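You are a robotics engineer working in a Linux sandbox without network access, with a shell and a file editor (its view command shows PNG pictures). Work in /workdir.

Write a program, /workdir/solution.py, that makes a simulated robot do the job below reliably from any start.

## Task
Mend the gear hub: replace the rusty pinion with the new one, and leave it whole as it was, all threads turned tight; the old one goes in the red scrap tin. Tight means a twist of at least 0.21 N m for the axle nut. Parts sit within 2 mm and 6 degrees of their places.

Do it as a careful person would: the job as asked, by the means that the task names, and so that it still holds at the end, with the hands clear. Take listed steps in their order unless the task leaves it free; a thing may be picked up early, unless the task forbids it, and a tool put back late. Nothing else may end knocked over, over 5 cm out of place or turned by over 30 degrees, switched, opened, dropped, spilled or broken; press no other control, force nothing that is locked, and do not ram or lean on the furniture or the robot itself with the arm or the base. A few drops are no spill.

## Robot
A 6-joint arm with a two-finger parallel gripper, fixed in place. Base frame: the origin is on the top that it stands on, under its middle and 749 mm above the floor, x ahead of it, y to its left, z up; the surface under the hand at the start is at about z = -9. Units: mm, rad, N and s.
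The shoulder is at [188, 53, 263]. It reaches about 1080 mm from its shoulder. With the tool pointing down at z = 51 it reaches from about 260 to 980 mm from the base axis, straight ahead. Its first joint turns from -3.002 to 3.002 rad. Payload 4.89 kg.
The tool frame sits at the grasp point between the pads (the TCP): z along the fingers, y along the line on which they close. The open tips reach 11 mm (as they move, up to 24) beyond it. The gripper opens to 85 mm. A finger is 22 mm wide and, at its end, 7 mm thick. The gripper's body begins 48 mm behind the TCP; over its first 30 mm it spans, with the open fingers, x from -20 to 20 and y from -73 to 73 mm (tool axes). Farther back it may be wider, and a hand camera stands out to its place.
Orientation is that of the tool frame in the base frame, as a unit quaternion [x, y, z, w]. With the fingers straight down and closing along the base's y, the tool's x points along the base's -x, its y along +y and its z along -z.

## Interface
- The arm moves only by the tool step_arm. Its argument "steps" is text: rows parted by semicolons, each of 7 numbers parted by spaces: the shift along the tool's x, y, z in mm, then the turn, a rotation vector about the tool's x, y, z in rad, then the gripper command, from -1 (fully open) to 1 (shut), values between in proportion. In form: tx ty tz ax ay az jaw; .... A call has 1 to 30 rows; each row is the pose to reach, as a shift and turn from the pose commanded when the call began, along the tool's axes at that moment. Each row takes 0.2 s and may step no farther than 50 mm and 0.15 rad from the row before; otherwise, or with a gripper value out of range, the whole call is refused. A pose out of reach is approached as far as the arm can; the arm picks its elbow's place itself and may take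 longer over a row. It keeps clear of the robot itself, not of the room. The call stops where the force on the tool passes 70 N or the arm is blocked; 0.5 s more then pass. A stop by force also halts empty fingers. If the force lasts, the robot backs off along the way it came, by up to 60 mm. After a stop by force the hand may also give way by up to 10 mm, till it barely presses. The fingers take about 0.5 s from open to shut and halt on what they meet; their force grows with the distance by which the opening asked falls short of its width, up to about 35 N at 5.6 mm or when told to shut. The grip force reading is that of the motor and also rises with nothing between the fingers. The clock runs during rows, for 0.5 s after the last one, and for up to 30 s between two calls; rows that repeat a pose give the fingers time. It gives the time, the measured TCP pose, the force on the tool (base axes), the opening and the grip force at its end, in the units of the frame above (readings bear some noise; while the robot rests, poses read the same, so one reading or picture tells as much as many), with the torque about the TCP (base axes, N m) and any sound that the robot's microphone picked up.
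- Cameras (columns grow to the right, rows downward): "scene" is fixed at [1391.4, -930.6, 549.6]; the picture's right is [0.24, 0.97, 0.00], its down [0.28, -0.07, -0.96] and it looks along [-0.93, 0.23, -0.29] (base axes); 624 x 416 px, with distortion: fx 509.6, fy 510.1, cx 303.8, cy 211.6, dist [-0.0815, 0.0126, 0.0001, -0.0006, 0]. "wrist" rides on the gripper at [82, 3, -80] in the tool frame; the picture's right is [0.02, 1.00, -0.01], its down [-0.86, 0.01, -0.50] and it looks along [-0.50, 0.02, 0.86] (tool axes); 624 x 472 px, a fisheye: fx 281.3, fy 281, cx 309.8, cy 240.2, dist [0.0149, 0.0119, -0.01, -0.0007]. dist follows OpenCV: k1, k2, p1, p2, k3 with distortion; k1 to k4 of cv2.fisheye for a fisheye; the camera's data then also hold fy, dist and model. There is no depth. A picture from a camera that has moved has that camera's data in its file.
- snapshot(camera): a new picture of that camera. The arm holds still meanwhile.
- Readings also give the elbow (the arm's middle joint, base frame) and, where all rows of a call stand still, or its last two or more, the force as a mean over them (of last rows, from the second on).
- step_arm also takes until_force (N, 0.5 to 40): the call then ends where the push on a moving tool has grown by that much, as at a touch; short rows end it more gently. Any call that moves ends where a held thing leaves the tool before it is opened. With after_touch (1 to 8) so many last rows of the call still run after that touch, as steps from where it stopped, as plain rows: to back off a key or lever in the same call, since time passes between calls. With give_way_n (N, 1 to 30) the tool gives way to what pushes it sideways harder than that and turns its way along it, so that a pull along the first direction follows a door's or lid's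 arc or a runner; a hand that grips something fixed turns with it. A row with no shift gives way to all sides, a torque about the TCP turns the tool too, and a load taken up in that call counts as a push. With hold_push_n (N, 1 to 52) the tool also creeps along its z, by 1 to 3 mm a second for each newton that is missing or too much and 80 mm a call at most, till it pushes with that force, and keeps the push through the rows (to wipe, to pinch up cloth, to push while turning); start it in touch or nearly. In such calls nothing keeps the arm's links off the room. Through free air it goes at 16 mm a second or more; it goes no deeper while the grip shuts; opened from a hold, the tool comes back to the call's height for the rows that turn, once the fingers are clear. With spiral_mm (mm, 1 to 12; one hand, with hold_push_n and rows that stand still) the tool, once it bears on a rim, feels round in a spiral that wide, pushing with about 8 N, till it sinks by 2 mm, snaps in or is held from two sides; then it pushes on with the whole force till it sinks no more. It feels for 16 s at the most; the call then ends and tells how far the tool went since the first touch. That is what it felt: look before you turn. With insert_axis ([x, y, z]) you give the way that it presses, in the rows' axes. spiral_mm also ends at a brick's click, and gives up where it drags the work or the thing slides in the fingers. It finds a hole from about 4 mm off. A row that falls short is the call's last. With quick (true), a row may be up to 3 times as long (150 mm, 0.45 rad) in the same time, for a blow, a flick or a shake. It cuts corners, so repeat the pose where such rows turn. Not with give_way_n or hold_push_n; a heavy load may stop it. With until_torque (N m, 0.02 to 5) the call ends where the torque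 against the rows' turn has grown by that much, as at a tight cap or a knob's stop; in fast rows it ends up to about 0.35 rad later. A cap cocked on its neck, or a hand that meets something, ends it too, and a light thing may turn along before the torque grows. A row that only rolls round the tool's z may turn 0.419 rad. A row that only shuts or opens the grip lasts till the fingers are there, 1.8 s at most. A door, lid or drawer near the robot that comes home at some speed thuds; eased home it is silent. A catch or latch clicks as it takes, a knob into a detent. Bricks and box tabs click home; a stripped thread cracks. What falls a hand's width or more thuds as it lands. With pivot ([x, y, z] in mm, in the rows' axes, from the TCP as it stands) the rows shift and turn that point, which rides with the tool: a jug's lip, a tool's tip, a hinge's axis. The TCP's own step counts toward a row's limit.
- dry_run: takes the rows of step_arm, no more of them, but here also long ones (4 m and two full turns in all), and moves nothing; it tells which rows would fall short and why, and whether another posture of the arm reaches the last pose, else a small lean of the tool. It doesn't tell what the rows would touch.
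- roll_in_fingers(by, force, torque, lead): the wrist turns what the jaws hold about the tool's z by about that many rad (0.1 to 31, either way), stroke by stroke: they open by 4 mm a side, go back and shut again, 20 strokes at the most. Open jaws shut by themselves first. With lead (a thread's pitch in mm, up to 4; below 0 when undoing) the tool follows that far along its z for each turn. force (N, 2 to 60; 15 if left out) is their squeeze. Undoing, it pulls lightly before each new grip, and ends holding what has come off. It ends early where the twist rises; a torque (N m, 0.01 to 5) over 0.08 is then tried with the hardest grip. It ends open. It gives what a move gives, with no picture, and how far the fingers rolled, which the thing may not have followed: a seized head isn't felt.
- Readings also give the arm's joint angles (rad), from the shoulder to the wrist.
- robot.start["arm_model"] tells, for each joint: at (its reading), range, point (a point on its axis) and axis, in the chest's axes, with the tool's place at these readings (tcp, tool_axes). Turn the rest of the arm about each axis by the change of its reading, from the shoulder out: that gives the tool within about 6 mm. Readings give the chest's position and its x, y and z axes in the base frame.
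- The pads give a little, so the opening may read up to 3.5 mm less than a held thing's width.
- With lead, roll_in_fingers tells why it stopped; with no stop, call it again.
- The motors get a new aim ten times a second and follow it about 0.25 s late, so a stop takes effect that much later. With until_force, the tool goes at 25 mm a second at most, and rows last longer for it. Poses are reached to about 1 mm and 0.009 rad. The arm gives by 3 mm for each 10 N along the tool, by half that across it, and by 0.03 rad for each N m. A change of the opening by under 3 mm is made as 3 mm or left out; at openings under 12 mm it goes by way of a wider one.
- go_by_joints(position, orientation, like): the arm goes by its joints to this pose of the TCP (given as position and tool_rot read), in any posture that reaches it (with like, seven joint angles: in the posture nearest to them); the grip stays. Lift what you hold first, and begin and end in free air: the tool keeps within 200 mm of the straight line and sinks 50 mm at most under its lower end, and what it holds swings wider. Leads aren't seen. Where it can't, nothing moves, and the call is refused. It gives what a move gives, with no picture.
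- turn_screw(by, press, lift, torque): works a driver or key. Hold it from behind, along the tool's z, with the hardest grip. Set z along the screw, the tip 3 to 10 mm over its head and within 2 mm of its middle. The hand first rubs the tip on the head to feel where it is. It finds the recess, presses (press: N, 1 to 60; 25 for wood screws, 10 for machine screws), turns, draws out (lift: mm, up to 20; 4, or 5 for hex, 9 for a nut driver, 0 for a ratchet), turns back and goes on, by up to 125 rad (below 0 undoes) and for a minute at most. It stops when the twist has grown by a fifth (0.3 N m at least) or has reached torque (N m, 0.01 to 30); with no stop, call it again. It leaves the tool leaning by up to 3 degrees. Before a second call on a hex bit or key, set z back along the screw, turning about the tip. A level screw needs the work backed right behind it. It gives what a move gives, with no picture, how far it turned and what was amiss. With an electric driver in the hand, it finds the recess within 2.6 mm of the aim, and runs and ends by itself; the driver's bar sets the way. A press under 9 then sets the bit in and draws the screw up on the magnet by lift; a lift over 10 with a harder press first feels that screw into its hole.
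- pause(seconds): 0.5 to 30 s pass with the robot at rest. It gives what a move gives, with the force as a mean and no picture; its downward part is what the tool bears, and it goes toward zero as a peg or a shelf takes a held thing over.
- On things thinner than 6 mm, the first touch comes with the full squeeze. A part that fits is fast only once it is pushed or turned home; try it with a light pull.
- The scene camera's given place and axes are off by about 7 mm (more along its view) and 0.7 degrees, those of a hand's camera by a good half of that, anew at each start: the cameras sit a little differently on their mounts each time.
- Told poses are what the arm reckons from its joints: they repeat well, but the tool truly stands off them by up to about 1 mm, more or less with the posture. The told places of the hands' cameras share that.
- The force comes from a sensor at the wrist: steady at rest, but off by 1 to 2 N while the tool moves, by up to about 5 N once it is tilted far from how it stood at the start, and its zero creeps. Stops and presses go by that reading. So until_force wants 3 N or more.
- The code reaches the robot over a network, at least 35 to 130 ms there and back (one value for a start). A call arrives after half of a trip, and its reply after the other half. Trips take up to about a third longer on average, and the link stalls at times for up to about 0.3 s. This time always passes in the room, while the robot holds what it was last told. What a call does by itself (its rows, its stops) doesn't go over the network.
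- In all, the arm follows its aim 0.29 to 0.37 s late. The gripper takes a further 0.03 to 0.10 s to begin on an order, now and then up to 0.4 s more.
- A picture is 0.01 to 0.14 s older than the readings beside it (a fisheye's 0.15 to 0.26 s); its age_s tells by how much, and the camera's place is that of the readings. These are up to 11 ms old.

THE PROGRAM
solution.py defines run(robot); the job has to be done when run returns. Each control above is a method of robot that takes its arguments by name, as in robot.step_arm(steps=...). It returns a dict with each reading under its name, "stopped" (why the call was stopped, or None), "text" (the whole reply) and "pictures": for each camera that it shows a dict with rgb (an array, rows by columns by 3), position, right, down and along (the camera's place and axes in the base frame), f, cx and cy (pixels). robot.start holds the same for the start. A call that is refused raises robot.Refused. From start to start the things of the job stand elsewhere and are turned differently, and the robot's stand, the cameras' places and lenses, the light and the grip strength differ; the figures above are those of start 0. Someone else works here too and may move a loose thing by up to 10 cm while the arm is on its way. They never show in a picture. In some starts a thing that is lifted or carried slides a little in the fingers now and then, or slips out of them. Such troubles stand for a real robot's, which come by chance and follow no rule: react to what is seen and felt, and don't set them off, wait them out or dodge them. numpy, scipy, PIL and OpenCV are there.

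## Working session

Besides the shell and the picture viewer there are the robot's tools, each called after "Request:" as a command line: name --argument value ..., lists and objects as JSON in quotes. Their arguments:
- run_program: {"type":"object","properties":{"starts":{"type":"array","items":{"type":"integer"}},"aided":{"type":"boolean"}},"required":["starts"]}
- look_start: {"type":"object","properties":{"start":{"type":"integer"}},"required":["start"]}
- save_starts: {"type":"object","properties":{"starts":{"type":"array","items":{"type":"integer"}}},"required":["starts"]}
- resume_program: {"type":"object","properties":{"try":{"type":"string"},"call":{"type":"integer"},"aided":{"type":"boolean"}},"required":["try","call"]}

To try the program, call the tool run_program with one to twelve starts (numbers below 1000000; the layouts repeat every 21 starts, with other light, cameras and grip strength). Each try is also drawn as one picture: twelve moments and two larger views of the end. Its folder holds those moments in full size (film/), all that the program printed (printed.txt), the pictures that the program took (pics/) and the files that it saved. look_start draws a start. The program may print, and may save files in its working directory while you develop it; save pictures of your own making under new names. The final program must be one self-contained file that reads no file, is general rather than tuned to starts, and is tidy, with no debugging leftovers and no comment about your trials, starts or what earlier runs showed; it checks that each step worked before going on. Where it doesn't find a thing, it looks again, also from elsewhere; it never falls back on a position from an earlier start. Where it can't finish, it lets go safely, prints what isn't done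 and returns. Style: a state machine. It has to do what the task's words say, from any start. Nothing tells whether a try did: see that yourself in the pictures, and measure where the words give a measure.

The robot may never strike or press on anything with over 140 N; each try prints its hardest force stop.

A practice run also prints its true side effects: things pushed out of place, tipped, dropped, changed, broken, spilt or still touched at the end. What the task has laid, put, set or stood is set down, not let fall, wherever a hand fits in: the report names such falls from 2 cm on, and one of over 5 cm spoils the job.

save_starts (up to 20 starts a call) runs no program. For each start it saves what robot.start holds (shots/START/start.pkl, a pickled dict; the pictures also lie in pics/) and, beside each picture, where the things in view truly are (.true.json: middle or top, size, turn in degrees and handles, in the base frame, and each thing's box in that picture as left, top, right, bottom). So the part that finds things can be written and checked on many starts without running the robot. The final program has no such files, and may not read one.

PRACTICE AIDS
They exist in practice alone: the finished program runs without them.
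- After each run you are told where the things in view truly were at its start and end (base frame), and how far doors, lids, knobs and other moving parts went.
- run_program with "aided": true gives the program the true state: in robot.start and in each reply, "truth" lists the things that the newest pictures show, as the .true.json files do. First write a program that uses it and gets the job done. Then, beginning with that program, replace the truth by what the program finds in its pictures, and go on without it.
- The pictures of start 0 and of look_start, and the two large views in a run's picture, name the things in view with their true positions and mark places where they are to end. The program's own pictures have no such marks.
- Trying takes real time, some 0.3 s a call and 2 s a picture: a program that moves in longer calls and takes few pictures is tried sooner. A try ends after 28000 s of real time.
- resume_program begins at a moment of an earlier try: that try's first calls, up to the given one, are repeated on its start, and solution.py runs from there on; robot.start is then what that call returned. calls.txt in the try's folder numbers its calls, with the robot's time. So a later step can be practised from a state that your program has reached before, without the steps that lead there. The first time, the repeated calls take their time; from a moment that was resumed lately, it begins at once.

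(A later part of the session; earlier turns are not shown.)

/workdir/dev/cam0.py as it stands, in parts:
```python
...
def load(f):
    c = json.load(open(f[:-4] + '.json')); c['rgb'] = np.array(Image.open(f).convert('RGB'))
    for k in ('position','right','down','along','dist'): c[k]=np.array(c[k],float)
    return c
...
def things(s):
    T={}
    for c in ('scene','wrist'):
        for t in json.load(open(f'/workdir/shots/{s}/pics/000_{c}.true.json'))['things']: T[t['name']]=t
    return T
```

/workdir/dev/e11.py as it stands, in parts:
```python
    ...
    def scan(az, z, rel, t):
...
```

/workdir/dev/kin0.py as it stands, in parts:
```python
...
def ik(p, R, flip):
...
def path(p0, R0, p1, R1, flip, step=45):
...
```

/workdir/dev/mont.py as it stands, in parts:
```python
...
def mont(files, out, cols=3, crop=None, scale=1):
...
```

View /workdir/start0/pics/000_scene.png

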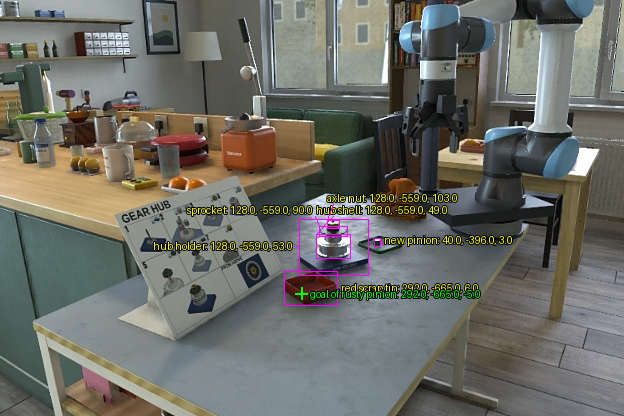

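View /workdir/start0/pics/000_wrist.png

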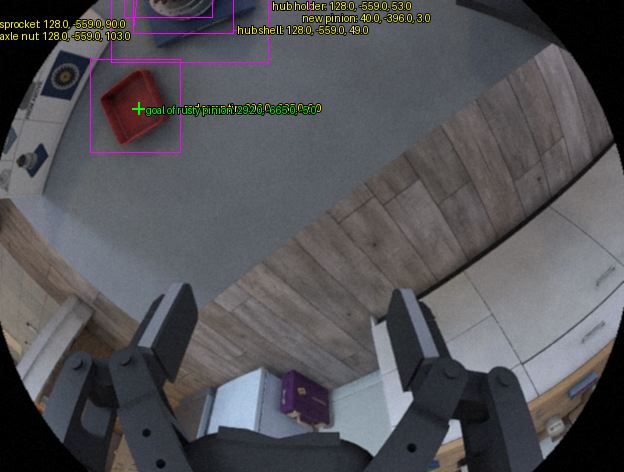

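```bash
cd /workdir; cat > /tmp/lay.py <<'E'
import sys; sys.path.insert(0,'dev')
from cam0 import *
import pickle, math
for s in range(20):
    T=things(s)
    for s2 in (22,24,29,32,40,43,45,50,53,61,66,74):
        if s2%21==s:
            for k,v in things(s2).items(): T.setdefault(k,v)
    st=pickle.load(open(f'shots/{s}/start.pkl','rb'))
    print(s, 'tool', st['position'], ' | '.join('%s %s y%d'%(k[:9], [int(x) for x in v['centre'][:2]], v['yaw']) for k,v in T.items() if 'centre' in v and k not in('hub shell','sprocket','axle nut','sprocket carrier','gear ring')))
E
python3 /tmp/lay.py; ls runs/010_start10 runs/010_start10/pics runs/007_start10/pics; cat dev/mont.py
```

```text
0 tool [368.3, -396.6, 338.0] hub holde [128, -559] y106 | new pinio [40, -396] y-83 | red scrap [292, -665] y111
1 tool [305.9, -308.4, 363.1] hub holde [322, -155] y-138 | new pinio [84, -243] y-60 | green spa [96, -242] y166 | orange ha [416, -701] y-122 | red scrap [541, -159] y-174
runs/007_start10/pics:
059_wrist.json
059_wrist.png
070_wrist.json
070_wrist.png
071_scene.json
071_scene.png
078_wrist.json
078_wrist.png
082_wrist.json
082_wrist.png
085_wrist.json
085_wrist.png
095_wrist.json
095_wrist.png
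096_scene.json
096_scene.png
103_wrist.json
103_wrist.png
107_wrist.json
107_wrist.png
109_wrist.json
109_wrist.png

runs/010_start10:
calls.txt
film
film.png
pics
printed.txt
solution.py

runs/010_start10/pics:
222_wrist.json
222_wrist.png
228_wrist.json
228_wrist.png
231_wrist.json
231_wrist.png
234_wrist.json
234_wrist.png
247_wrist.json
247_wrist.png
257_wrist.json
257_wrist.png
270_wrist.json
270_wrist.png
274_wrist.json
274_wrist.png
287_wrist.json
287_wrist.png
290_wrist.json
290_wrist.png
316_wrist.json
316_wrist.png
318_wrist.json
318_wrist.png
321_wrist.json
321_wrist.png
332_wrist.json
332_wrist.png
335_wrist.json
335_wrist.png
import sys, glob
from PIL import Image
def mont(files, out, cols=3, crop=None, scale=1):
    ims=[Image.open(f).convert('RGB') for f in files]
    if crop: ims=[i.crop(crop) for i in ims]
    ims=[i.resize((int(i.width*scale),int(i.height*scale)),Image.LANCZOS) for i in ims]
    W=max(i.width for i in ims);H=max(i.height for i in ims)
    m=Image.new('RGB',(W*min(cols,len(ims)),H*((len(ims)+cols-1)//cols)))
    for k,i in enumerate(ims): m.paste(i,((k%cols)*W,(k//cols)*H))
    m.save(out)Traceback (most recent call last):
  File "/tmp/lay.py", line 10, in <module>
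    print(s, 'tool', st['position'], ' | '.join('%s %s y%d'%(k[:9], [int(x) for x in v['centre'][:2]], v['yaw']) for k,v in T.items() if 'centre' in v and k not in('hub shell','sprocket','axle nut','sprocket carrier','gear ring')))
                                     ~~~~~~~~~~^^^^^^^^^^^^^^^^^^^^^^^^^^^^^^^^^^^^^^^^^^^^^^^^^^^^^^^^^^^^^^^^^^^^^^^^^^^^^^^^^^^^^^^^^^^^^^^^^^^^^^^^^^^^^^^^^^^^^^^^^^^^^^^^^^^^^^^^^^^^^^^^^^^^^^^^^^^^^^^^^^^^^^^^^^^^^^^^^^^^^^^
  File "/tmp/lay.py", line 10, in <genexpr>
    print(s, 'tool', st['position'], ' | '.join('%s %s y%d'%(k[:9], [int(x) for x in v['centre'][:2]], v['yaw']) for k,v in T.items() if 'centre' in v and k not in('hub shell','sprocket','axle nut','sprocket carrier','gear ring')))
                                                                                                       ~^^^^^^^
KeyError: 'yaw'
```

```bash
cd /workdir; sed -i "s/v\['yaw'\]/v.get('yaw',0)/" /tmp/lay.py; python3 /tmp/lay.py; python3 - <<'E'
import pickle
st=pickle.load(open('/workdir/shots/0/start.pkl','rb'))
print(st.keys()); print(st['arm_model']); print(st['text'])
print({k:(v if k!='rgb' else v.shape) for k,v in st['pictures']['wrist'].items()})
E
```

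```text
0 tool [368.3, -396.6, 338.0] hub holde [128, -559] y106 | new pinio [40, -396] y-83 | red scrap [292, -665] y111
1 tool [305.9, -308.4, 363.1] hub holde [322, -155] y-138 | new pinio [84, -243] y-60 | green spa [96, -242] y166 | orange ha [416, -701] y-122 | red scrap [541, -159] y-174
2 tool [475.4, -422.6, 403.1] hub holde [430, -61] y-108 | new pinio [246, -110] y-29 | reamer [479, -613] y0 | citrus pr [484, -610] y120 | press arm [445, -632] y0 | orange ha [755, -460] y-25 | orange di [736, -428] y-60 | drinking  [752, -604] y-60
3 tool [481.9, 286.9, 364.4] hub holde [371, -13] y-104 | new pinio [184, -93] y41 | leaflet [702, 97] y-150 | red scrap [275, 211] y-92 | reamer [504, -536] y0 | orange ha [759, -317] y-7 | citrus pr [508, -532] y132 | orange di [731, -292] y-42
4 tool [469.3, 270.8, 271.2] hub holde [151, 398] y-78 | new pinio [216, 226] y-161 | reamer [756, 241] y0 | citrus pr [755, 247] y-175 | orange ha [739, 556] y40 | green spa [210, 229] y-104 | orange di [701, 553] y5 | orange t- [298, -66] y0
5 tool [632.2, 77.9, 261.3] hub holde [468, -188] y-159 | new pinio [288, -173] y10 | red scrap [631, -121] y-157
6 tool [191.7, -394.4, 389.6] hub holde [262, -226] y169 | new pinio [52, -269] y-99 | orange ha [357, -708] y-122 | reamer [48, -793] y0 | green spa [63, -252] y-147
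7 tool [-99.4, -769.9, 306.7] hub holde [243, -515] y78 | new pinio [-11, -388] y99 | orange ha [-247, -947] y-105 | orange di [-219, -923] y-140 | leaflet [136, -870] y128 | drinking  [-389, -969] y-140 | citrus pr [-443, -705] y40 | timer sta [-294, -1073] y0 | kitchen t [-330, -1070] y30 | ten secon [-319, -1088] y0 | minute bu [-344, -1103] y0
8 tool [311.5, -358.3, 290.8] hub holde [484, -507] y-8 | new pinio [736, -457] y-109 | leaflet [321, -184] y4 | red scrap [292, -395] y-2
9 tool [350.5, 427.8, 359.4] hub holde [258, 592] y27 | new pinio [463, 594] y-82 | red scrap [330, 410] y-99 | green spa [462, 573] y62
10 tool [374.6, -259.2, 345.2] hub holde [431, -279] y161 | new pinio [225, -264] y91 | green spa [236, -249] y162 | red scrap [470, -100] y-161
11 tool [556.9, -73.9, 342.0] hub holde [349, -170] y-163 | new pinio [48, -224] y-4 | red scrap [506, -91] y-173 | leaflet [676, -303] y-169 | orange ha [446, -694] y-45 | orange di [440, -658] y-80 | reamer [134, -742] y0 | citrus pr [140, -741] y100 | drinking  [393, -829] y-80 | timer sta [529, -802] y0 | press arm [96, -749] y0 | kitchen t [510, -828] y90 | ten secon [529, -828] y0
12 tool [617.6, 105.9, 350.6] hub holde [434, 30] y-135 | new pinio [219, -216] y14
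13 tool [-171.7, -756.5, 314.5] hub holde [214, -454] y132 | new pinio [-5, -346] y85 | orange ha [-165, -962] y-99 | reamer [-387, -738] y0 | orange di [-139, -934] y-134 | citrus pr [-383, -742] y46 | drinking  [-303, -998] y-134 | press arm [-415, -711] y0 | timer sta [-201, -1092] y0 | kitchen t [-234, -1092] y36
14 tool [218.9, 411.6, 274.5] hub holde [305, 492] y46 | new pinio [427, 634] y130 | red scrap [125, 369] y23 | leaflet [-140, 420] y55 | green spa [431, 656] y43
15 tool [293.1, -342.7, 339.4] hub holde [261, -362] y174 | new pinio [89, -260] y75 | red scrap [500, -285] y170 | green spa [101, -255] y-168 | leaflet [589, -495] y172 | orange ha [277, -751] y-115
16 tool [427.8, -157.0, 311.7] hub holde [255, -504] y138 | new pinio [38, -416] y40
17 tool [520.7, 163.4, 346.6] hub holde [220, 402] y-118 | new pinio [254, 170] y54 | reamer [790, 63] y0 | citrus pr [791, 69] y170 | press arm [784, 27] y0 | orange ha [853, 369] y25 | orange di [818, 376] y-10 | green spa [250, 195] y-94
18 tool [387.6, 291.9, 331.5] hub holde [144, 466] y-93 | new pinio [202, 225] y-163 | reamer [755, 229] y0 | citrus pr [755, 235] y-178 | green spa [200, 238] y-92 | orange ha [674, 542] y-33 | orange di [713, 543] y2
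19 tool [333.9, -381.6, 349.2] hub holde [341, -58] y-153 | new pinio [150, -230] y174 | orange ha [521, -698] y-42 | orange di [512, -660] y-77 | reamer [214, -759] y0 | green spa [170, -219] y172 | citrus pr [220, -758] y103 | red scrap [527, -103] y-171 | leaflet [692, -309] y173
dict_keys(['stopped', 'text', 'clock', 'position', 'tool_rot', 'wrist_force', 'torque', 'width', 'gripper_force', 'joint angles', 'elbow', 'chest position', 'chest axes', 'pictures', 'arm_model'])
{'at': [-1.18002, 0.01763, 0.0, 1.83225, 1.84935, 1.5708, -1.17967], 'range': [[-2.96706, 2.96706], [-1.65806, 1.95477], [0.0, 0.0], [0.03491, 2.86234], [-1.15192, 4.76475], [-2.96706, 2.96706], [-3.05433, 3.05433]], 'point': [[60.0, 0.0, 0.0], [187.6, 52.6, 0.0], [187.6, 52.6, 0.0], [69.3, -4.3, 425.0], [212.9, -352.7, 317.0], [330.3, -304.3, 317.0], [368.4, -396.7, 216.9]], 'axis': [[0.0, 0.0, 1.0], [0.9246, 0.3809, 0.0], [0.0, 0.0, 0.0], [0.9246, 0.3809, 0.0], [-0.9246, -0.3809, 0.0], [-0.3809, 0.9246, 0.0005], [-0.0002, 0.0004, -1.0]], 'slides': [False, False, False, False, False, False, False], 'tcp': [368.3, -396.7, 74.9], 'tool_axes': [[-1.0, 0.0004, 0.0002], [0.0004, 1.0, 0.0004], [-0.0002, 0.0004, -1.0]]}
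clock: 0.0
position: [368.3, -396.6, 338.0]
tool_rot: [0.0, 1.0, 0.0, 0.0]
wrist_force: [-0.2, 0.0, 0.1]
torque: [0.0, -0.02, 0.0]
width: 85.1
gripper_force: 0.2
joint angles: [-1.18, 0.017, 0.0, 1.833, 1.85, 1.571, -1.18]
elbow: [69.0, -4.0, 688.0]
chest position: [-0.0, -0.1, 263.0]
chest axes: [[1.0, 0.0, 0.0], [0.0, 1.0, 0.0], [0.0, 0.0, 1.0]]
{'position': array([ 287.4, -392.8,  418.3]), 'right': array([-0.0204,  0.9998,  0.0071]), 'down': array([0.8653, 0.0142, 0.5011]), 'along': array([ 0.5008,  0.0164, -0.8654]), 'f': 281.3, 'cx': 309.8, 'cy': 240.2, 'fy': 281.0, 'dist': array([ 0.0149,  0.0119, -0.01  , -0.0007]), 'model': 'fisheye', 'age_s': 0.168, 'rgb': (472, 624, 3)}
```

```bash
cd /workdir; cat dev/e12.py; python3 - <<'E'
import pickle, collections, re
for s in (10,15):
    D=pickle.load(open(f'/workdir/runs/014_start{s}/scan.pkl','rb'))
    print(len(D))
    c=collections.Counter(re.sub(r'\d+(\.\d+)?','N',(d[3] or '').split('(',1)[-1]) for d in D)
    for k,v in c.most_common(12): print(v,k)
    print(D[3][3], D[5][3])
E
```

```text
LO = np.array([-2.96, -1.65, 0, 0.04, -1.15, -2.96, -3.04]); HI = np.array([2.96, 1.95, 0, 2.86, 4.76, 2.96, 3.04])
def run(robot):
    a = Arm(robot)
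    rng = np.random.default_rng(int(abs(a.p[0] * 10)))
    out = []
    for flip in (1, -1):
        A = math.radians(-20); p = np.array([60 + 400 * math.cos(A), 400 * math.sin(A), 240])
        if flip == 1: go(a, [*a.cp[:2], 340]); go(a, p + [0, 0, 100])
        go(a, p, frame(p, -Z, -1.57, 1), jaw=jaw_for(34)); a.say()
        if flip < 0:
            a.take(robot.go_by_joints(position=list(p), orientation=list(Rot.from_matrix(a.cR).as_quat()), like=list(ik(p, a.cR, -1)))); a.sync()
        go(a, p, frame(p, -Z, 0, flip))
        k = 0
        while k < 350:
            az = math.radians(rng.choice([rng.uniform(-100, 90), rng.uniform(-100, -30)])); z = rng.choice([rng.uniform(15, 70), rng.uniform(15, 260)])
            t = math.radians(rng.choice([0, 11, rng.uniform(-55, 30)])); R = lean(rng.uniform(-3.14, 3.14), t)
            r0 = rng.choice([380, 480]) if az < -1.2 or flip > 0 else 350
            P = [np.array([60 + r * math.cos(az), r * math.sin(az), z]) for r in np.arange(r0, r0 - 240, -10)]
            q = ik(P[0], R, flip)
            if (q < LO).any() or (q > HI).any(): continue
            ps = path(a.cp, a.cR, P[0], R, flip)
            pre = [ps[int(len(ps) * j / 6)] for j in range(1, 6)]
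            try: rep = robot.dry_run(steps=to_rows(a.cp, a.cR, pre + [(p_, R) for p_ in P], a.jaw))
            except robot.Refused: continue
            k += 1
            out.append((flip, P, R, rep.get('would fall short')))
    pickle.dump(out, open('scan.pkl', 'wb'))
700
381 row N: the arm would meet the robot's body; short by N mm and N rad; no clear posture reaches the last pose from here)
69 row N: the arm would meet the robot's body; short by N mm and N rad; no clear posture reaches the last pose from here; it does with the tool turned by [N, N, N] rad about the base axes)
56 row N: the arm would meet the robot's body; short by N mm and N rad; no clear posture reaches the last pose from here; it does with the tool turned by [-N, N, N] rad about the base axes)
54 
47 row N: the arm would meet the robot's body; short by N mm and N rad; another posture of the arm reaches the last pose)
31 row N: the arm would meet the robot's body; short by N mm and N rad; no clear posture reaches the last pose from here; it does with the tool turned by [N, N, -N] rad about the base axes)
14 row N: the arm would meet the robot's body; short by N mm and N rad; no clear posture reaches the last pose from here; it does with the tool turned by [-N, -N, N] rad about the base axes)
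14 row N: joint N at its end (N is at the shoulder); short by N mm and N rad; no clear posture reaches the last pose from here)
12 row N: the arm would meet the robot's body; short by N mm and N rad; no clear posture reaches the last pose from here; it does with the tool turned by [-N, N, -N] rad about the base axes)
6 row N: the arm would meet the robot's body; short by N mm and N rad; no clear posture reaches the last pose from here; it does with the tool turned by [N, -N, N] rad about the base axes)
5 row N: the arm would meet the robot's body; short by N mm and N rad; no clear posture reaches the last pose from here; it does with the tool turned by [-N, -N, -N] rad about the base axes)
3 row N: the arm would meet the robot's body; short by N mm and N rad; no clear posture reaches the last pose from here; it does with the tool turned by [N, -N, -N] rad about the base axes)
row 14, 15, 16, 17, 18, 19, 20, 21, 22, 23, 24, 25, 26, 27, 28, 29 (row 14: the arm would meet the robot's body; short by 11.0 mm and 0.0 rad; no clear posture reaches the last pose from here) row 10, 11, 12, 13, 14, 15, 16, 17, 18, 19, 20, 21, 22, 23, 24, 25, 26, 27, 28, 29 (row 10: the arm would meet the robot's body; short by 5.0 mm and 0.0 rad; no clear posture reaches the last pose from here)
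700
372 row N: the arm would meet the robot's body; short by N mm and N rad; no clear posture reaches the last pose from here)
81 row N: the arm would meet the robot's body; short by N mm and N rad; no clear posture reaches the last pose from here; it does with the tool turned by [N, N, N] rad about the base axes)
78 
45 row N: the arm would meet the robot's body; short by N mm and N rad; another posture of the arm reaches the last pose)
40 row N: the arm would meet the robot's body; short by N mm and N rad; no clear posture reaches the last pose from here; it does with the tool turned by [-N, N, N] rad about the base axes)
23 row N: the arm would meet the robot's body; short by N mm and N rad; no clear posture reaches the last pose from here; it does with the tool turned by [N, N, -N] rad about the base axes)
14 row N: joint N at its end (N is at the shoulder); short by N mm and N rad; no clear posture reaches the last pose from here)
13 row N: the arm would meet the robot's body; short by N mm and N rad; no clear posture reaches the last pose from here; it does with the tool turned by [-N, N, -N] rad about the base axes)
6 row N: the arm would meet the robot's body; short by N mm and N rad; no clear posture reaches the last pose from here; it does with the tool turned by [N, -N, N] rad about the base axes)
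6 row N: the arm would meet the robot's body; short by N mm and N rad; no clear posture reaches the last pose from here; it does with the tool turned by [-N, -N, -N] rad about the base axes)
5 row N: joint N at its end (N is at the shoulder); short by N mm and N rad; no clear posture reaches the last pose from here; it does with the tool turned by [-N, N, N] rad about the base axes)
5 row N: the arm would meet the robot's body; short by N mm and N rad; no clear posture reaches the last pose from here; it does with the tool turned by [N, -N, -N] rad about the base axes)
row 24, 25, 26, 27, 28, 29 (row 24: the arm would meet the robot's body; short by 4.0 mm and 0.0 rad; no clear posture reaches the last pose from here) row 17, 18, 19, 20, 21, 22, 23, 24, 25, 26, 27, 28, 29 (row 17: the arm would meet the robot's body; short by 12.0 mm and 0.0 rad; no clear posture reaches the last pose from here; it does with the tool turned by [0.209, 0.157, 0.0] rad about the base axes)
```

```bash
cd /workdir/dev; cat > fit1.py <<'E'
import math, pickle, re, numpy as np
from scipy.optimize import least_squares
exec(open('lib0.py').read()); exec(open('kin0.py').read())
D=pickle.load(open('../runs/014_start10/scan.pkl','rb'))+pickle.load(open('../runs/014_start15/scan.pkl','rb'))
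B=[];FREE=[]
for flip,P,R,t in D:
    if not t: FREE.append((flip,P[-1],R)); continue
    m=re.search(r'\(row (\d+): (.*?); short by ([\d.]+) mm and ([\d.]+)',t)
    k=int(m[1])-6
    if k<1: continue
    if 'body' not in m[2]: FREE.append((flip,P[k-1],R)); continue
    B.append((flip,(P[k]+P[k-1])/2,R,float(m[3]),P[k],P[k-1]))
print(len(B),len(FREE), np.percentile([b[3] for b in B],[0,10,50,90,100]))
def pts(flip,p,R):
    q=ik(p,R,flip); q1,q2,_,q3,q4,q5,q6=q
    d=np.array([math.cos(q1),math.sin(q1),0]); l=np.cross(Z,d)
    el=COL+L1*(d*math.sin(q2)+Z*math.cos(q2))
    w1=el+L2*(d*math.sin(q2+q3)+Z*math.cos(q2+q3))
    w2=w1+SIDE*l
    w3=p-D6*R[:,2]
    return dict(q=q,l=l,el=el,w1=w1,w2=w2,w3=w3,p=p,R=R,flip=flip)
X=[pts(b[0],b[4]+(b[5]-b[4])*min(b[3],14)/10,b[2]) for b in B]
F=[pts(*b) for b in FREE]
pickle.dump((X,F),open('/tmp/XF.pkl','wb'))
import collections
for x in X[:60]:
    r=lambda v:(round(math.hypot(v[0]-60,v[1])),round(v[2]))
    print(x['flip'],'p',x['p'].round(),'w1',r(x['w1']),'w2',r(x['w2']),'w3',r(x['w3']),'q',x['q'].round(2)[[0,1,3,4,5,6]])
E
python3 fit1.py
```

```text
1123 176 [ 4.  4.  9. 12. 13.]
1 p [ 143. -153.  135.] w1 (112, 367) w2 (175, 367) w3 (249, 349) q [-1.24 -0.35  2.77  2.24  2.02  1.97]
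1 p [ 267. -257.   54.] w1 (152, 277) w2 (203, 277) w3 (284, 292) q [-1.41  0.31  2.77  3.23  1.45 -0.65]
1 p [361. -79.  76.] w1 (147, 295) w2 (199, 295) w3 (279, 313) q [-0.64  0.18  2.78  3.14  1.64  0.37]
1 p [ 156. -269.   17.] w1 (172, 270) w2 (218, 270) w3 (303, 255) q [-1.83  0.36  2.72  2.93  1.45 -2.48]
1 p [  59. -345.  120.] w1 (258, 369) w2 (291, 369) w3 (382, 358) q [-1.85  0.07  2.45  2.41  1.73  2.17]
1 p [ 317. -121.   23.] w1 (150, 265) w2 (201, 265) w3 (284, 265) q [-0.93  0.39  2.78  3.17  1.57  0.17]
1 p [  94. -358.   24.] w1 (234, 266) w2 (270, 266) w3 (360, 266) q [-1.86  0.41  2.57  2.97  1.57  0.79]
1 p [ 172. -158.  209.] w1 (62, 463) w2 (147, 463) w3 (209, 446) q [-1.87 -0.86  2.63  1.59  1.49 -2.71]
1 p [185. 304.  21.] w1 (151, 241) w2 (202, 241) w3 (283, 259) q [ 0.71  0.54  2.77  3.5   1.51 -0.32]
1 p [ 219. -214.   21.] w1 (149, 266) w2 (200, 266) w3 (283, 262) q [-1.38  0.38  2.78  3.13  1.65  1.99]
1 p [ 162. -249.   56.] w1 (169, 311) w2 (216, 311) w3 (299, 293) q [-1.77  0.12  2.72  2.65  1.51 -2.81]
1 p [ 159. -294.   86.] w1 (137, 316) w2 (192, 316) w3 (272, 323) q [-1.85  0.03  2.79  2.9   1.39 -1.17]
1 p [211. 236. 240.] w1 (218, 479) w2 (256, 479) w3 (344, 461) q [ 0.84 -0.3   2.38  1.9   1.95  2.02]
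1 p [ 226. -196.  115.] w1 (119, 357) w2 (179, 357) w3 (257, 357) q [-1.42 -0.27  2.78  2.51  1.57  1.71]
1 p [ 274. -187.   30.] w1 (150, 272) w2 (201, 272) w3 (284, 272) q [-1.21  0.34  2.78  3.12  1.57  0.4 ]
1 p [ 92. 318. 194.] w1 (196, 437) w2 (237, 437) w3 (325, 436) q [ 1.07 -0.28  2.49  2.2   1.6  -1.34]
1 p [160. 257.  62.] w1 (141, 304) w2 (195, 304) w3 (276, 304) q [ 0.69  0.12  2.79  2.91  1.57 -0.01]
1 p [ 212. -283.   30.] w1 (152, 261) w2 (203, 261) w3 (285, 267) q [-1.67  0.41  2.78  3.25  1.39 -1.22]
1 p [ 64. 359. 258.] w1 (233, 500) w2 (269, 500) w3 (359, 500) q [ 1.18 -0.29  2.31  2.02  1.57  0.02]
1 p [ 139. -249.  107.] w1 (146, 345) w2 (198, 345) w3 (280, 344) q [-1.61 -0.11  2.74  2.62  1.76  1.58]
1 p [ 250. -269.   22.] w1 (154, 248) w2 (204, 248) w3 (287, 260) q [-1.5   0.49  2.77  3.38  1.42 -0.92]
1 p [ 221. -230.   41.] w1 (147, 283) w2 (199, 283) w3 (281, 283) q [-1.46  0.26  2.79  3.05  1.57 -2.85]
1 p [  45. -372.  165.] w1 (293, 417) w2 (322, 417) w3 (414, 403) q [-1.89  0.02  2.31  2.19  1.7   2.43]
1 p [ 109. -268.  170.] w1 (90, 388) w2 (162, 388) w3 (231, 407) q [-1.93 -0.55  2.77  2.41  1.55 -0.13]
1 p [242.  79. 154.] w1 (65, 404) w2 (149, 404) w3 (212, 394) q [-0.37 -0.74  2.77  1.93  1.54 -2.87]
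1 p [257. 260.  48.] w1 (151, 275) w2 (202, 275) w3 (284, 286) q [ 0.37  0.32  2.78  3.21  1.41 -0.94]
1 p [ 128. -263.   30.] w1 (149, 276) w2 (200, 276) w3 (282, 272) q [-1.82  0.31  2.78  3.06  1.59 -0.4 ]
1 p [ 203. -119.  138.] w1 (109, 371) w2 (173, 371) w3 (248, 359) q [-0.91 -0.38  2.77  2.27  1.97  1.87]
1 p [ 269. -189.   62.] w1 (141, 308) w2 (195, 308) w3 (276, 300) q [-1.41  0.09  2.79  2.79  1.4  -2.03]
1 p [147. 255.  91.] w1 (133, 333) w2 (189, 333) w3 (269, 333) q [ 0.72 -0.09  2.78  2.69  1.57  0.08]
1 p [115. 357. 258.] w1 (235, 500) w2 (271, 500) w3 (361, 500) q [ 1.04 -0.28  2.3   2.02  1.57  2.47]
1 p [ 67. 206. 168.] w1 (185, 381) w2 (229, 381) w3 (308, 343) q [ 1.62 -0.15  2.6   2.06  2.24 -0.98]
1 p [257. 206.  20.] w1 (152, 262) w2 (202, 262) w3 (285, 262) q [0.32 0.41 2.78 3.18 1.57 2.03]
1 p [ 224. -188.   88.] w1 (136, 327) w2 (191, 327) w3 (271, 326) q [-1.22 -0.04  2.78  2.73  1.76  1.63]
1 p [ 209. -100.   21.] w1 (224, 263) w2 (261, 263) w3 (324, 192) q [-1.41  0.42  2.59  2.22  1.58 -0.01]
1 p [218. -48. 238.] w1 (64, 490) w2 (148, 490) w3 (211, 476) q [-0.96 -0.87  2.56  1.55  1.7   2.38]
1 p [  60. -276.   49.] w1 (149, 281) w2 (200, 281) w3 (282, 287) q [-1.9   0.27  2.78  3.11  1.76  1.29]
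1 p [364.  46.  32.] w1 (152, 254) w2 (203, 254) w3 (284, 269) q [-0.21  0.46  2.77  3.39  1.69  0.63]
1 p [ 294. -184.   43.] w1 (152, 268) w2 (203, 268) w3 (285, 280) q [-1.    0.36  2.77  3.26  1.72  0.87]
1 p [  86. -438.   19.] w1 (273, 242) w2 (304, 242) w3 (396, 256) q [-1.9   0.53  2.46  3.13  1.43  2.38]
1 p [290. -17. 102.] w1 (127, 346) w2 (185, 346) w3 (264, 340) q [-0.47 -0.18  2.78  2.54  1.75  1.9 ]
1 p [153. 232.  31.] w1 (146, 286) w2 (198, 286) w3 (279, 268) q [ 0.55  0.24  2.79  2.84  1.51 -2.81]
1 p [ 228. -119.  189.] w1 (56, 431) w2 (145, 431) w3 (206, 431) q [-1.33 -0.85  2.71  1.86  1.57 -1.65]
1 p [323.  61.  46.] w1 (151, 268) w2 (202, 268) w3 (284, 274) q [ 0.03  0.37  2.78  3.21  1.91 -1.75]
1 p [360. -86.  64.] w1 (150, 284) w2 (201, 284) w3 (282, 302) q [-0.65  0.26  2.78  3.21  1.65  0.43]
1 p [ 136. -256.  161.] w1 (98, 381) w2 (166, 381) w3 (237, 399) q [-1.74 -0.48  2.77  2.47  1.64  0.34]
1 p [ 268. -186.   42.] w1 (147, 290) w2 (199, 290) w3 (279, 265) q [-1.57  0.22  2.78  2.74  1.26 -2.28]
1 p [ 165. -234.  115.] w1 (243, 355) w2 (277, 355) w3 (362, 318) q [-1.26  0.08  2.5   2.2   2.02 -0.83]
1 p [ 176. -261.   34.] w1 (177, 287) w2 (222, 287) w3 (306, 271) q [-1.75  0.26  2.71  2.81  1.46 -2.56]
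1 p [306. 176.  46.] w1 (161, 182) w2 (209, 182) w3 (290, 208) q [ 0.76  0.86  2.71  3.83  2.38 -1.92]
1 p [ 254. -121.  178.] w1 (84, 420) w2 (158, 420) w3 (228, 420) q [-1.19 -0.68  2.71  2.03  1.57  0.14]
1 p [ 173. -235.   28.] w1 (149, 275) w2 (200, 275) w3 (282, 269) q [-1.59  0.32  2.78  3.04  1.64 -0.83]
1 p [ 105. -268.   61.] w1 (187, 295) w2 (230, 295) w3 (316, 287) q [-1.59  0.23  2.68  2.83  1.93 -1.34]
1 p [ 229. -242.   26.] w1 (152, 253) w2 (203, 253) w3 (285, 264) q [-1.29  0.47  2.77  3.35  1.73  0.93]
1 p [168. 254. 201.] w1 (194, 456) w2 (236, 456) w3 (322, 438) q [ 0.72 -0.33  2.46  1.95  1.63  2.85]
1 p [166. 247.  60.] w1 (146, 294) w2 (198, 294) w3 (280, 298) q [ 0.83  0.19  2.78  3.01  1.76 -1.76]
1 p [  57. -355.  189.] w1 (268, 437) w2 (300, 437) w3 (391, 427) q [-1.85 -0.08  2.34  2.15  1.73  2.17]
1 p [ 205. -128.  237.] w1 (59, 492) w2 (147, 492) w3 (207, 474) q [-1.65 -0.89  2.56  1.5   1.49 -2.7 ]
1 p [ 159. -243.  113.] w1 (160, 357) w2 (209, 357) w3 (292, 351) q [-1.53 -0.13  2.69  2.5   1.75  1.88]
1 p [ 237. -211.   67.] w1 (140, 309) w2 (194, 309) w3 (275, 309) q [-1.38  0.08  2.79  2.87  1.57 -2.55]
```

```bash
cd /workdir/dev; python3 - <<'E'
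from mont import mont
mont([f'/workdir/shots/{s}/pics/000_scene.png' for s in (1,11,4,14)],'/tmp/a.png',2,None,1.4)
E
```

```text
(no output)
```

View /tmp/a.png

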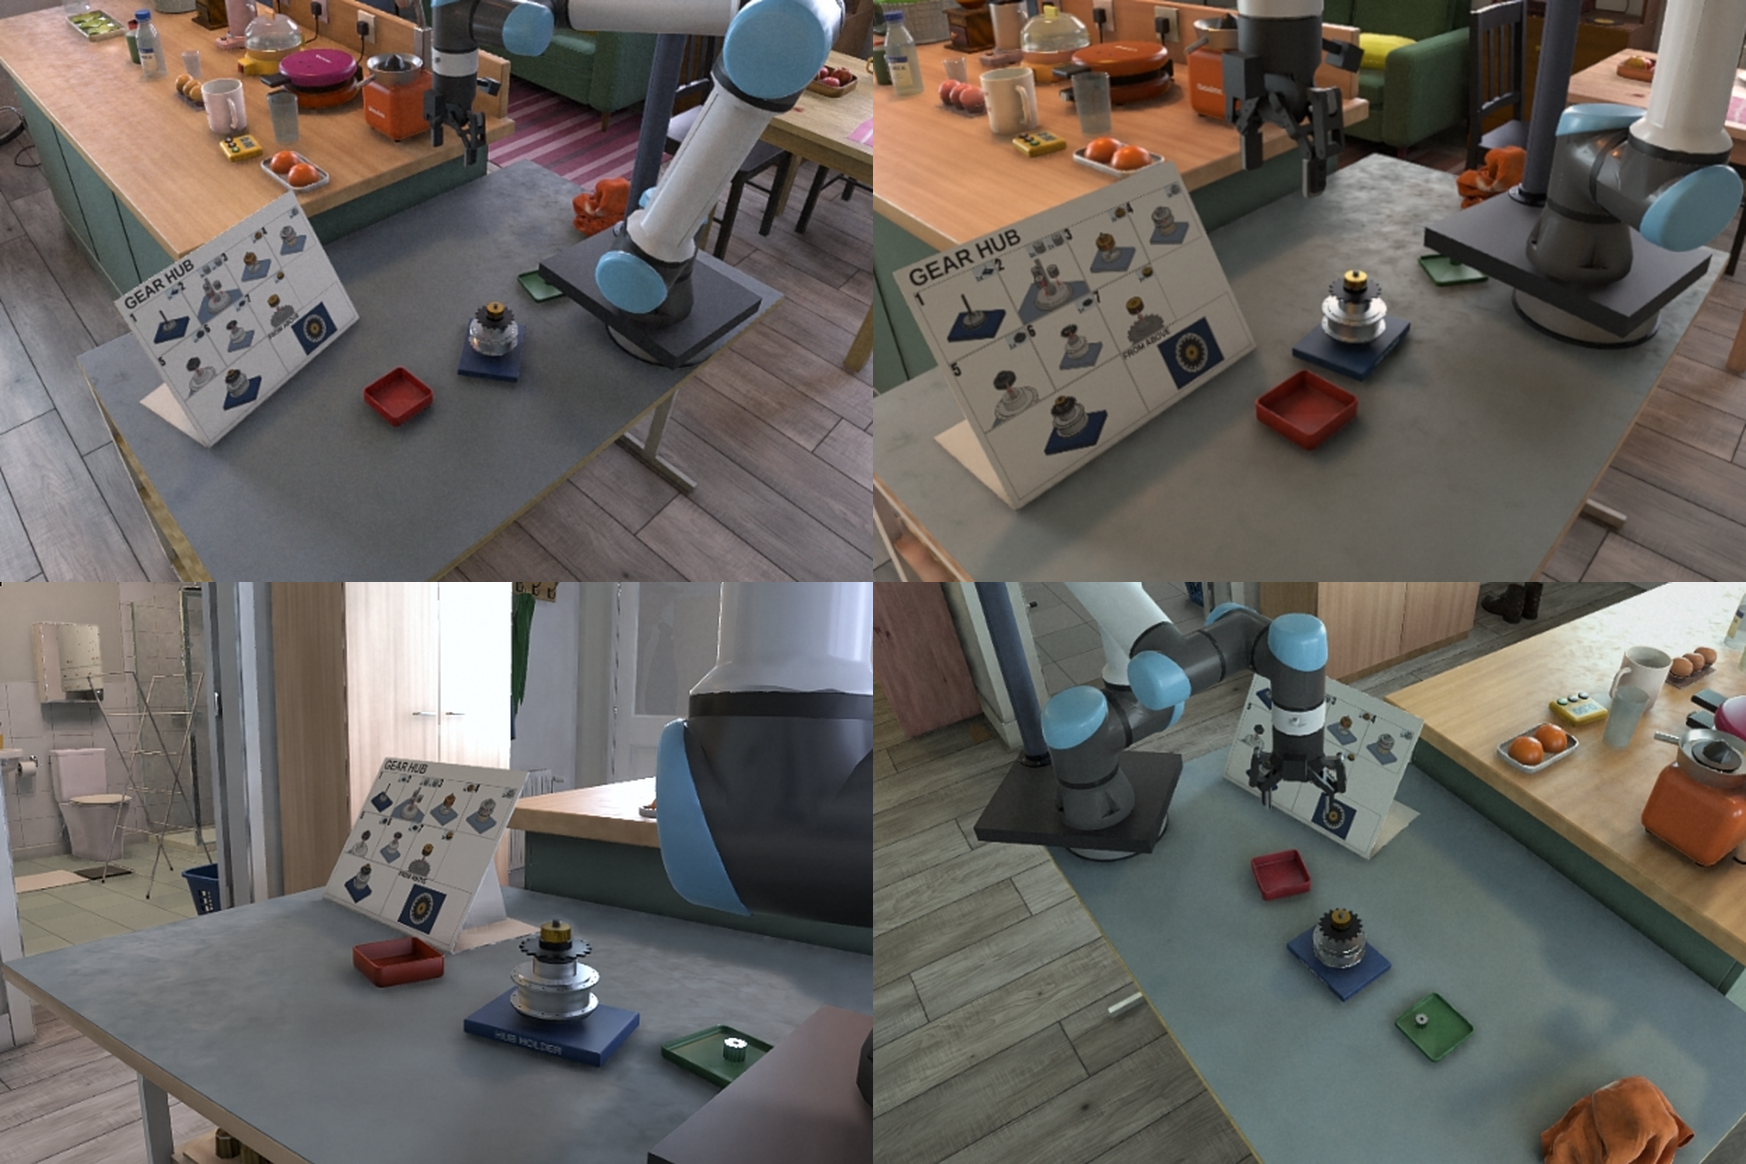

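```bash
cd /workdir/dev; cat > fit2.py <<'E'
import math, pickle, numpy as np
from scipy.optimize import least_squares
X,F=pickle.load(open('/tmp/XF.pkl','rb'))
def pack(L): return {k:np.array([x[k] for x in L]) for k in L[0]}
X=pack(X);F=pack(F)
COL=np.array([60,0,263.]);Z=np.array([0,0,1.])
def seg(p,a,b):
    d=b-a; t=np.clip(((p-a)*d).sum(-1)/(d*d).sum(-1),0,1)
    return np.linalg.norm(p-a-t[...,None]*d,axis=-1)
def box(p,lo,hi):
    return np.linalg.norm(np.maximum(0,np.maximum(lo-p,p-hi)),axis=-1)
P0=dict(px=-85,py=-175,ph=900,x0=-125,x1=150,y0=-220,y1=130,z1=100,
 r_el_pole=100,r_el2_pole=100,r_sh_pole=100,r_fa_pole=80,r_w1_pole=80,
 q3=2.78, r_w1_plate=60, r_w1_col=130, r_w2_sh=120, r_w2_ua=110,r_w3_col=120, r_w3_sh=120,r_w3_ua=110,
 r_fl_sh=120,r_fl_col=120,r_fl_ua=110,r_palm_sh=120,r_palm_col=120,r_palm_ua=110,r_cam_sh=100,r_cam_col=100,r_cam_ua=100,
 r_kn_sh=90,r_kn_col=90,r_w3_plate=60,r_fl_plate=60,r_palm_plate=50,r_cam_plate=40,r_kn_plate=30,r_tip_plate=20,sh=158,kny=45,knz=-50,camx=82,camz=-85,colz=283,
 r_cam_pole=70,r_palm_pole=80,r_w3_pole=80,r_cam_fa=80,r_palm_fa=90, r_w2_plate=60,ell=-20)
def terms(P,S):
    T=lambda v:S['p']+S['R']@np.array(v,float)
    l=S['l']; n=len(l); c=lambda v:np.tile(np.array(v,float),(n,1))
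    pole=lambda p:seg(p,c([P['px'],P['py'],100]),c([P['px'],P['py'],P['ph']]))
    plate=lambda p:box(p,np.array([P['x0'],P['y0'],P['z1']-22]),np.array([P['x1'],P['y1'],P['z1']]))
    col=lambda p:seg(p,c([60,0,100]),c([60,0,P['colz']]))
    sh=lambda p:seg(p,COL+0*l,COL+P['sh']*l)
    ua=lambda p:seg(p,COL+138*l,S['el']+138*l)
    fa=lambda p:seg(p,S['el'],S['w1'])
    B=dict(pole=pole,plate=plate,col=col,sh=sh,ua=ua,fa=fa)
    A=dict(el=[S['el']+P['ell']*l],el2=[S['el']+158*l],sh=[COL+158*l],fa=[S['el']*t+S['w1']*(1-t) for t in (.25,.5,.75)],w1=[S['w1']],w2=[S['w2']],w3=[S['w3']],fl=[T([0,0,-160])],palm=[T([0,0,-95])],cam=[T([P['camx'],3,P['camz']])],kn=[T([0,s*P['kny'],P['knz']]) for s in(1,-1)],tip=[T([0,s*22,5]) for s in (1,-1)])
    out={'q3':(P['q3']-S['q'][:,3])*400}
    for k,v in P.items():
        if k.startswith('r_'):
            _,a,b=k.split('_'); out[k]=np.min([B[b](p) for p in A[a]],0)-v
    return out
keys=list(P0)
def res(v):
    P=dict(zip(keys,v))
    a=np.min(list(terms(P,X).values()),0); f=np.min(list(terms(P,F).values()),0)
    return np.concatenate([a,np.minimum(f,0),(v-v0)*0.02])
v0=np.array([P0[k] for k in keys],float); sc=np.array([0.01 if k=='q3' else 5 for k in keys])
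v=v0.copy()
for it in range(5):
    v=least_squares(res,v,x_scale=sc,loss='soft_l1',f_scale=2,max_nfev=25).x
    P=dict(zip(keys,v)); t=terms(P,X); tf=terms(P,F)
    if it<4:
      for k in t:
        if k!='q3':
            m=min(np.sort(t[k])[1],tf[k].min())
            if 0<m<60: v[keys.index(k)]+=m+1
names=list(t); M=np.array([t[k] for k in names]); a=M.min(0); w=M.argmin(0)
print({k:round(x,2) for k,x in P.items() if not k.startswith('r_')})
for i,k in enumerate(names): print(k,round(P[k],2),(w==i).sum(), a[w==i].std().round(1) if (w==i).any() else '', 'flip',((w==i)&(X['flip']<0)).sum())
print(np.percentile(a,[0,1,5,25,50,75,95,99,100]).round(1))
for i in np.argsort(-a)[:25]: print(a[i].round(),names[w[i]],X['flip'][i],X['p'][i].round(),X['R'][i][:,2].round(2),X['q'][i].round(2), X['el'][i].round(),X['w1'][i].round())
E
python3 fit2.py
```

```text
{'px': np.float64(-89.13), 'py': np.float64(-167.83), 'ph': np.float64(900.0), 'x0': np.float64(-125.0), 'x1': np.float64(137.18), 'y0': np.float64(-202.38), 'y1': np.float64(118.55), 'z1': np.float64(97.64), 'q3': np.float64(2.78), 'sh': np.float64(144.7), 'kny': np.float64(45.65), 'knz': np.float64(-62.99), 'camx': np.float64(84.06), 'camz': np.float64(-104.01), 'colz': np.float64(273.42), 'ell': np.float64(28.1)}
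q3 2.78 243 2.0 flip 0
r_el_pole 102.86 68 1.6 flip 51
r_el2_pole 115.14 2 11.1 flip 0
r_sh_pole 100.0 0  flip 0
r_fa_pole 91.74 135 8.0 flip 80
r_w1_pole 88.97 3 5.1 flip 3
r_w1_plate 79.2 7 4.7 flip 2
r_w1_col 145.95 79 1.8 flip 0
r_w2_sh 146.81 0  flip 0
r_w2_ua 135.38 0  flip 0
r_w3_col 174.45 2 3.7 flip 2
r_w3_sh 136.07 111 2.6 flip 111
r_w3_ua 115.3 21 1.7 flip 21
r_fl_sh 121.59 0  flip 0
r_fl_col 70.36 0  flip 0
r_fl_ua 122.34 0  flip 0
r_palm_sh 137.86 56 5.0 flip 48
r_palm_col 141.46 0  flip 0
r_palm_ua 130.75 0  flip 0
r_cam_sh 101.23 30 6.2 flip 24
r_cam_col 111.79 12 4.5 flip 12
r_cam_ua 97.04 6 2.5 flip 6
r_kn_sh 106.72 70 4.9 flip 48
r_kn_col 100.58 1 0.0 flip 1
r_w3_plate 85.19 0  flip 0
r_fl_plate 57.59 3 0.5 flip 3
r_palm_plate 53.45 12 7.4 flip 10
r_cam_plate 30.74 26 3.0 flip 20
r_kn_plate 36.95 187 3.7 flip 144
r_tip_plate 31.14 44 4.6 flip 35
r_cam_pole 102.63 1 0.0 flip 0
r_palm_pole 80.0 0  flip 0
r_w3_pole 80.0 0  flip 0
r_cam_fa 84.41 1 0.0 flip 1
r_palm_fa 135.1 2 6.1 flip 1
r_w2_plate 96.0 1 0.0 flip 1
[-26.2 -17.6  -6.3  -1.7   0.    1.9   6.    9.7  18.2]
18.0 r_palm_plate -1 [160. 184.  22.] [ 0.  0. -1.] [ 0.38  0.44  0.    2.5  -0.21 -1.57 -1.18] [227.  66. 648.] [302.  96. 264.]
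15.0 r_kn_plate -1 [ 209. -166.   17.] [ 0.02 -0.01 -1.  ] [-1.51  0.46  0.    2.46 -0.2  -1.56 -1.08] [  72. -190.  643.] [  77. -273.  260.]
14.0 r_w3_sh -1 [ 220. -151.   23.] [ 0.15  0.03 -0.99] [-1.64  0.45  0.    2.53 -0.2  -1.42 -1.85] [  46. -186.  645.] [  42. -249.  258.]
12.0 r_kn_plate -1 [ 112. -261.   81.] [-0.13 -0.14 -0.98] [-1.8   0.25  0.    2.37 -0.36 -1.67 -2.62] [  36. -102.  675.] [  -9. -293.  335.]
11.0 r_kn_plate -1 [ 200. -189.   81.] [ 0.1   0.16 -0.98] [-1.65  0.37  0.    2.35 -0.59 -1.48  0.47] [  47. -154.  659.] [  34. -315.  301.]
11.0 r_kn_sh 1 [ 151. -133.  255.] [-0.08  0.17 -0.98] [-1.71 -0.9   0.    2.52  1.46  1.68  2.56] [105. 330. 527.] [ 52. -58. 509.]
10.0 r_tip_plate -1 [ 174. -204.   50.] [-0.15  0.12 -0.98] [-1.51  0.49  0.    2.28 -0.51 -1.71 -0.79] [  73. -198.  639.] [  82. -342.  274.]
10.0 r_palm_fa 1 [306. 176.  46.] [ 0.62 -0.4  -0.67] [ 0.76  0.86  0.    2.71  3.83  2.38 -1.92] [295. 221. 539.] [177. 110. 182.]
10.0 r_kn_plate 1 [201. 109.  52.] [-0.1  -0.69 -0.71] [ 0.6   0.33  0.    2.63  2.37  2.11 -0.66] [173.  78. 665.] [232. 119. 280.]
10.0 r_kn_plate 1 [ 155. -267.   58.] [-0.58 -0.13 -0.8 ] [-1.2   0.4   0.    2.64  2.93  2.2  -1.38] [ 120. -156.  654.] [ 134. -192.  264.]
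10.0 r_palm_plate 1 [ 152. -194.   19.] [-0.4   0.45 -0.8 ] [-1.4   0.42  0.    2.53  2.37  1.89 -0.45] [  90. -170.  651.] [ 102. -244.  267.]
10.0 r_kn_plate -1 [ 137. -263.   69.] [ 0.  0. -1.] [-1.8   0.38  0.    2.28 -0.48 -1.57 -1.26] [  25. -153.  658.] [ -16. -330.  311.]
10.0 r_tip_plate 1 [ 155. -201.   38.] [-0.22  0.68 -0.7 ] [-1.53  0.43  0.    2.39  2.05  1.77 -0.2 ] [  67. -176.  650.] [  72. -299.  278.]
9.0 r_w1_pole -1 [ 148. -168.  236.] [ 0.  0. -1.] [-1.87 -0.25  0.    2.35 -1.04 -1.57  0.5 ] [ 91.  99. 675.] [  -9. -224.  478.]
9.0 r_w1_col 1 [ 251. -295.   90.] [-0.21 -0.71 -0.67] [-0.98  0.82  0.    2.73  4.16  2.18 -2.46] [ 232. -258.  554.] [ 146. -129.  194.]
8.0 r_w1_plate 1 [468. -89.  26.] [ 0.58  0.   -0.81] [-0.82  0.88  0.    2.71  4.04  1.13  2.42] [ 285. -239.  533.] [ 169. -116.  179.]
8.0 r_w3_sh -1 [392.  51.  54.] [ 0.64 -0.13 -0.76] [-0.32  0.24  0.    2.6   0.41 -1.49 -0.09] [155. -32. 676.] [267. -69. 302.]
8.0 r_cam_plate -1 [256. 121.  36.] [ 0.19 -0.03 -0.98] [-0.03  0.31  0.    2.53 -0.11 -1.6  -2.99] [190.  -4. 668.] [304.  -8. 293.]
8.0 r_kn_plate -1 [ 192. -247.   69.] [ 0.05  0.08 -1.  ] [-1.62  0.43  0.    2.23 -0.57 -1.53 -2.66] [  51. -178.  649.] [  42. -359.  301.]
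8.0 r_kn_sh -1 [186. -46. 152.] [-0.4  -0.22 -0.89] [-0.62  0.17  0.    2.43 -0.76 -1.99 -1.07] [119. -42. 682.] [ 284. -159.  346.]
8.0 r_cam_sh 1 [  79. -178.  251.] [-0.18 -0.06 -0.98] [-2.07 -1.09  0.    2.62  1.67  1.7   0.75] [241. 331. 458.] [ 53. -13. 474.]
8.0 r_palm_sh 1 [233. -81. 162.] [-0.02  0.19 -0.98] [-1.28 -0.73  0.    2.72  1.81  1.54 -2.97] [-21. 270. 581.] [ 82. -72. 419.]
8.0 r_tip_plate -1 [118. 141.  44.] [-0.11 -0.48 -0.87] [ 0.73  0.66  0.    2.32 -0.6  -1.86  2.59] [253. 173. 600.] [302. 216. 214.]
8.0 r_tip_plate -1 [ 145. -241.   63.] [ 0.  0. -1.] [-1.79  0.36  0.    2.34 -0.44 -1.57 -0.91] [  28. -148.  660.] [  -7. -310.  305.]
8.0 r_fa_pole 1 [  52. -371.  133.] [-0.19 -0.04 -0.98] [-1.85  0.05  0.    2.51  2.65  1.74  1.06] [ 54. -20. 688.] [  -5. -228.  361.]
```

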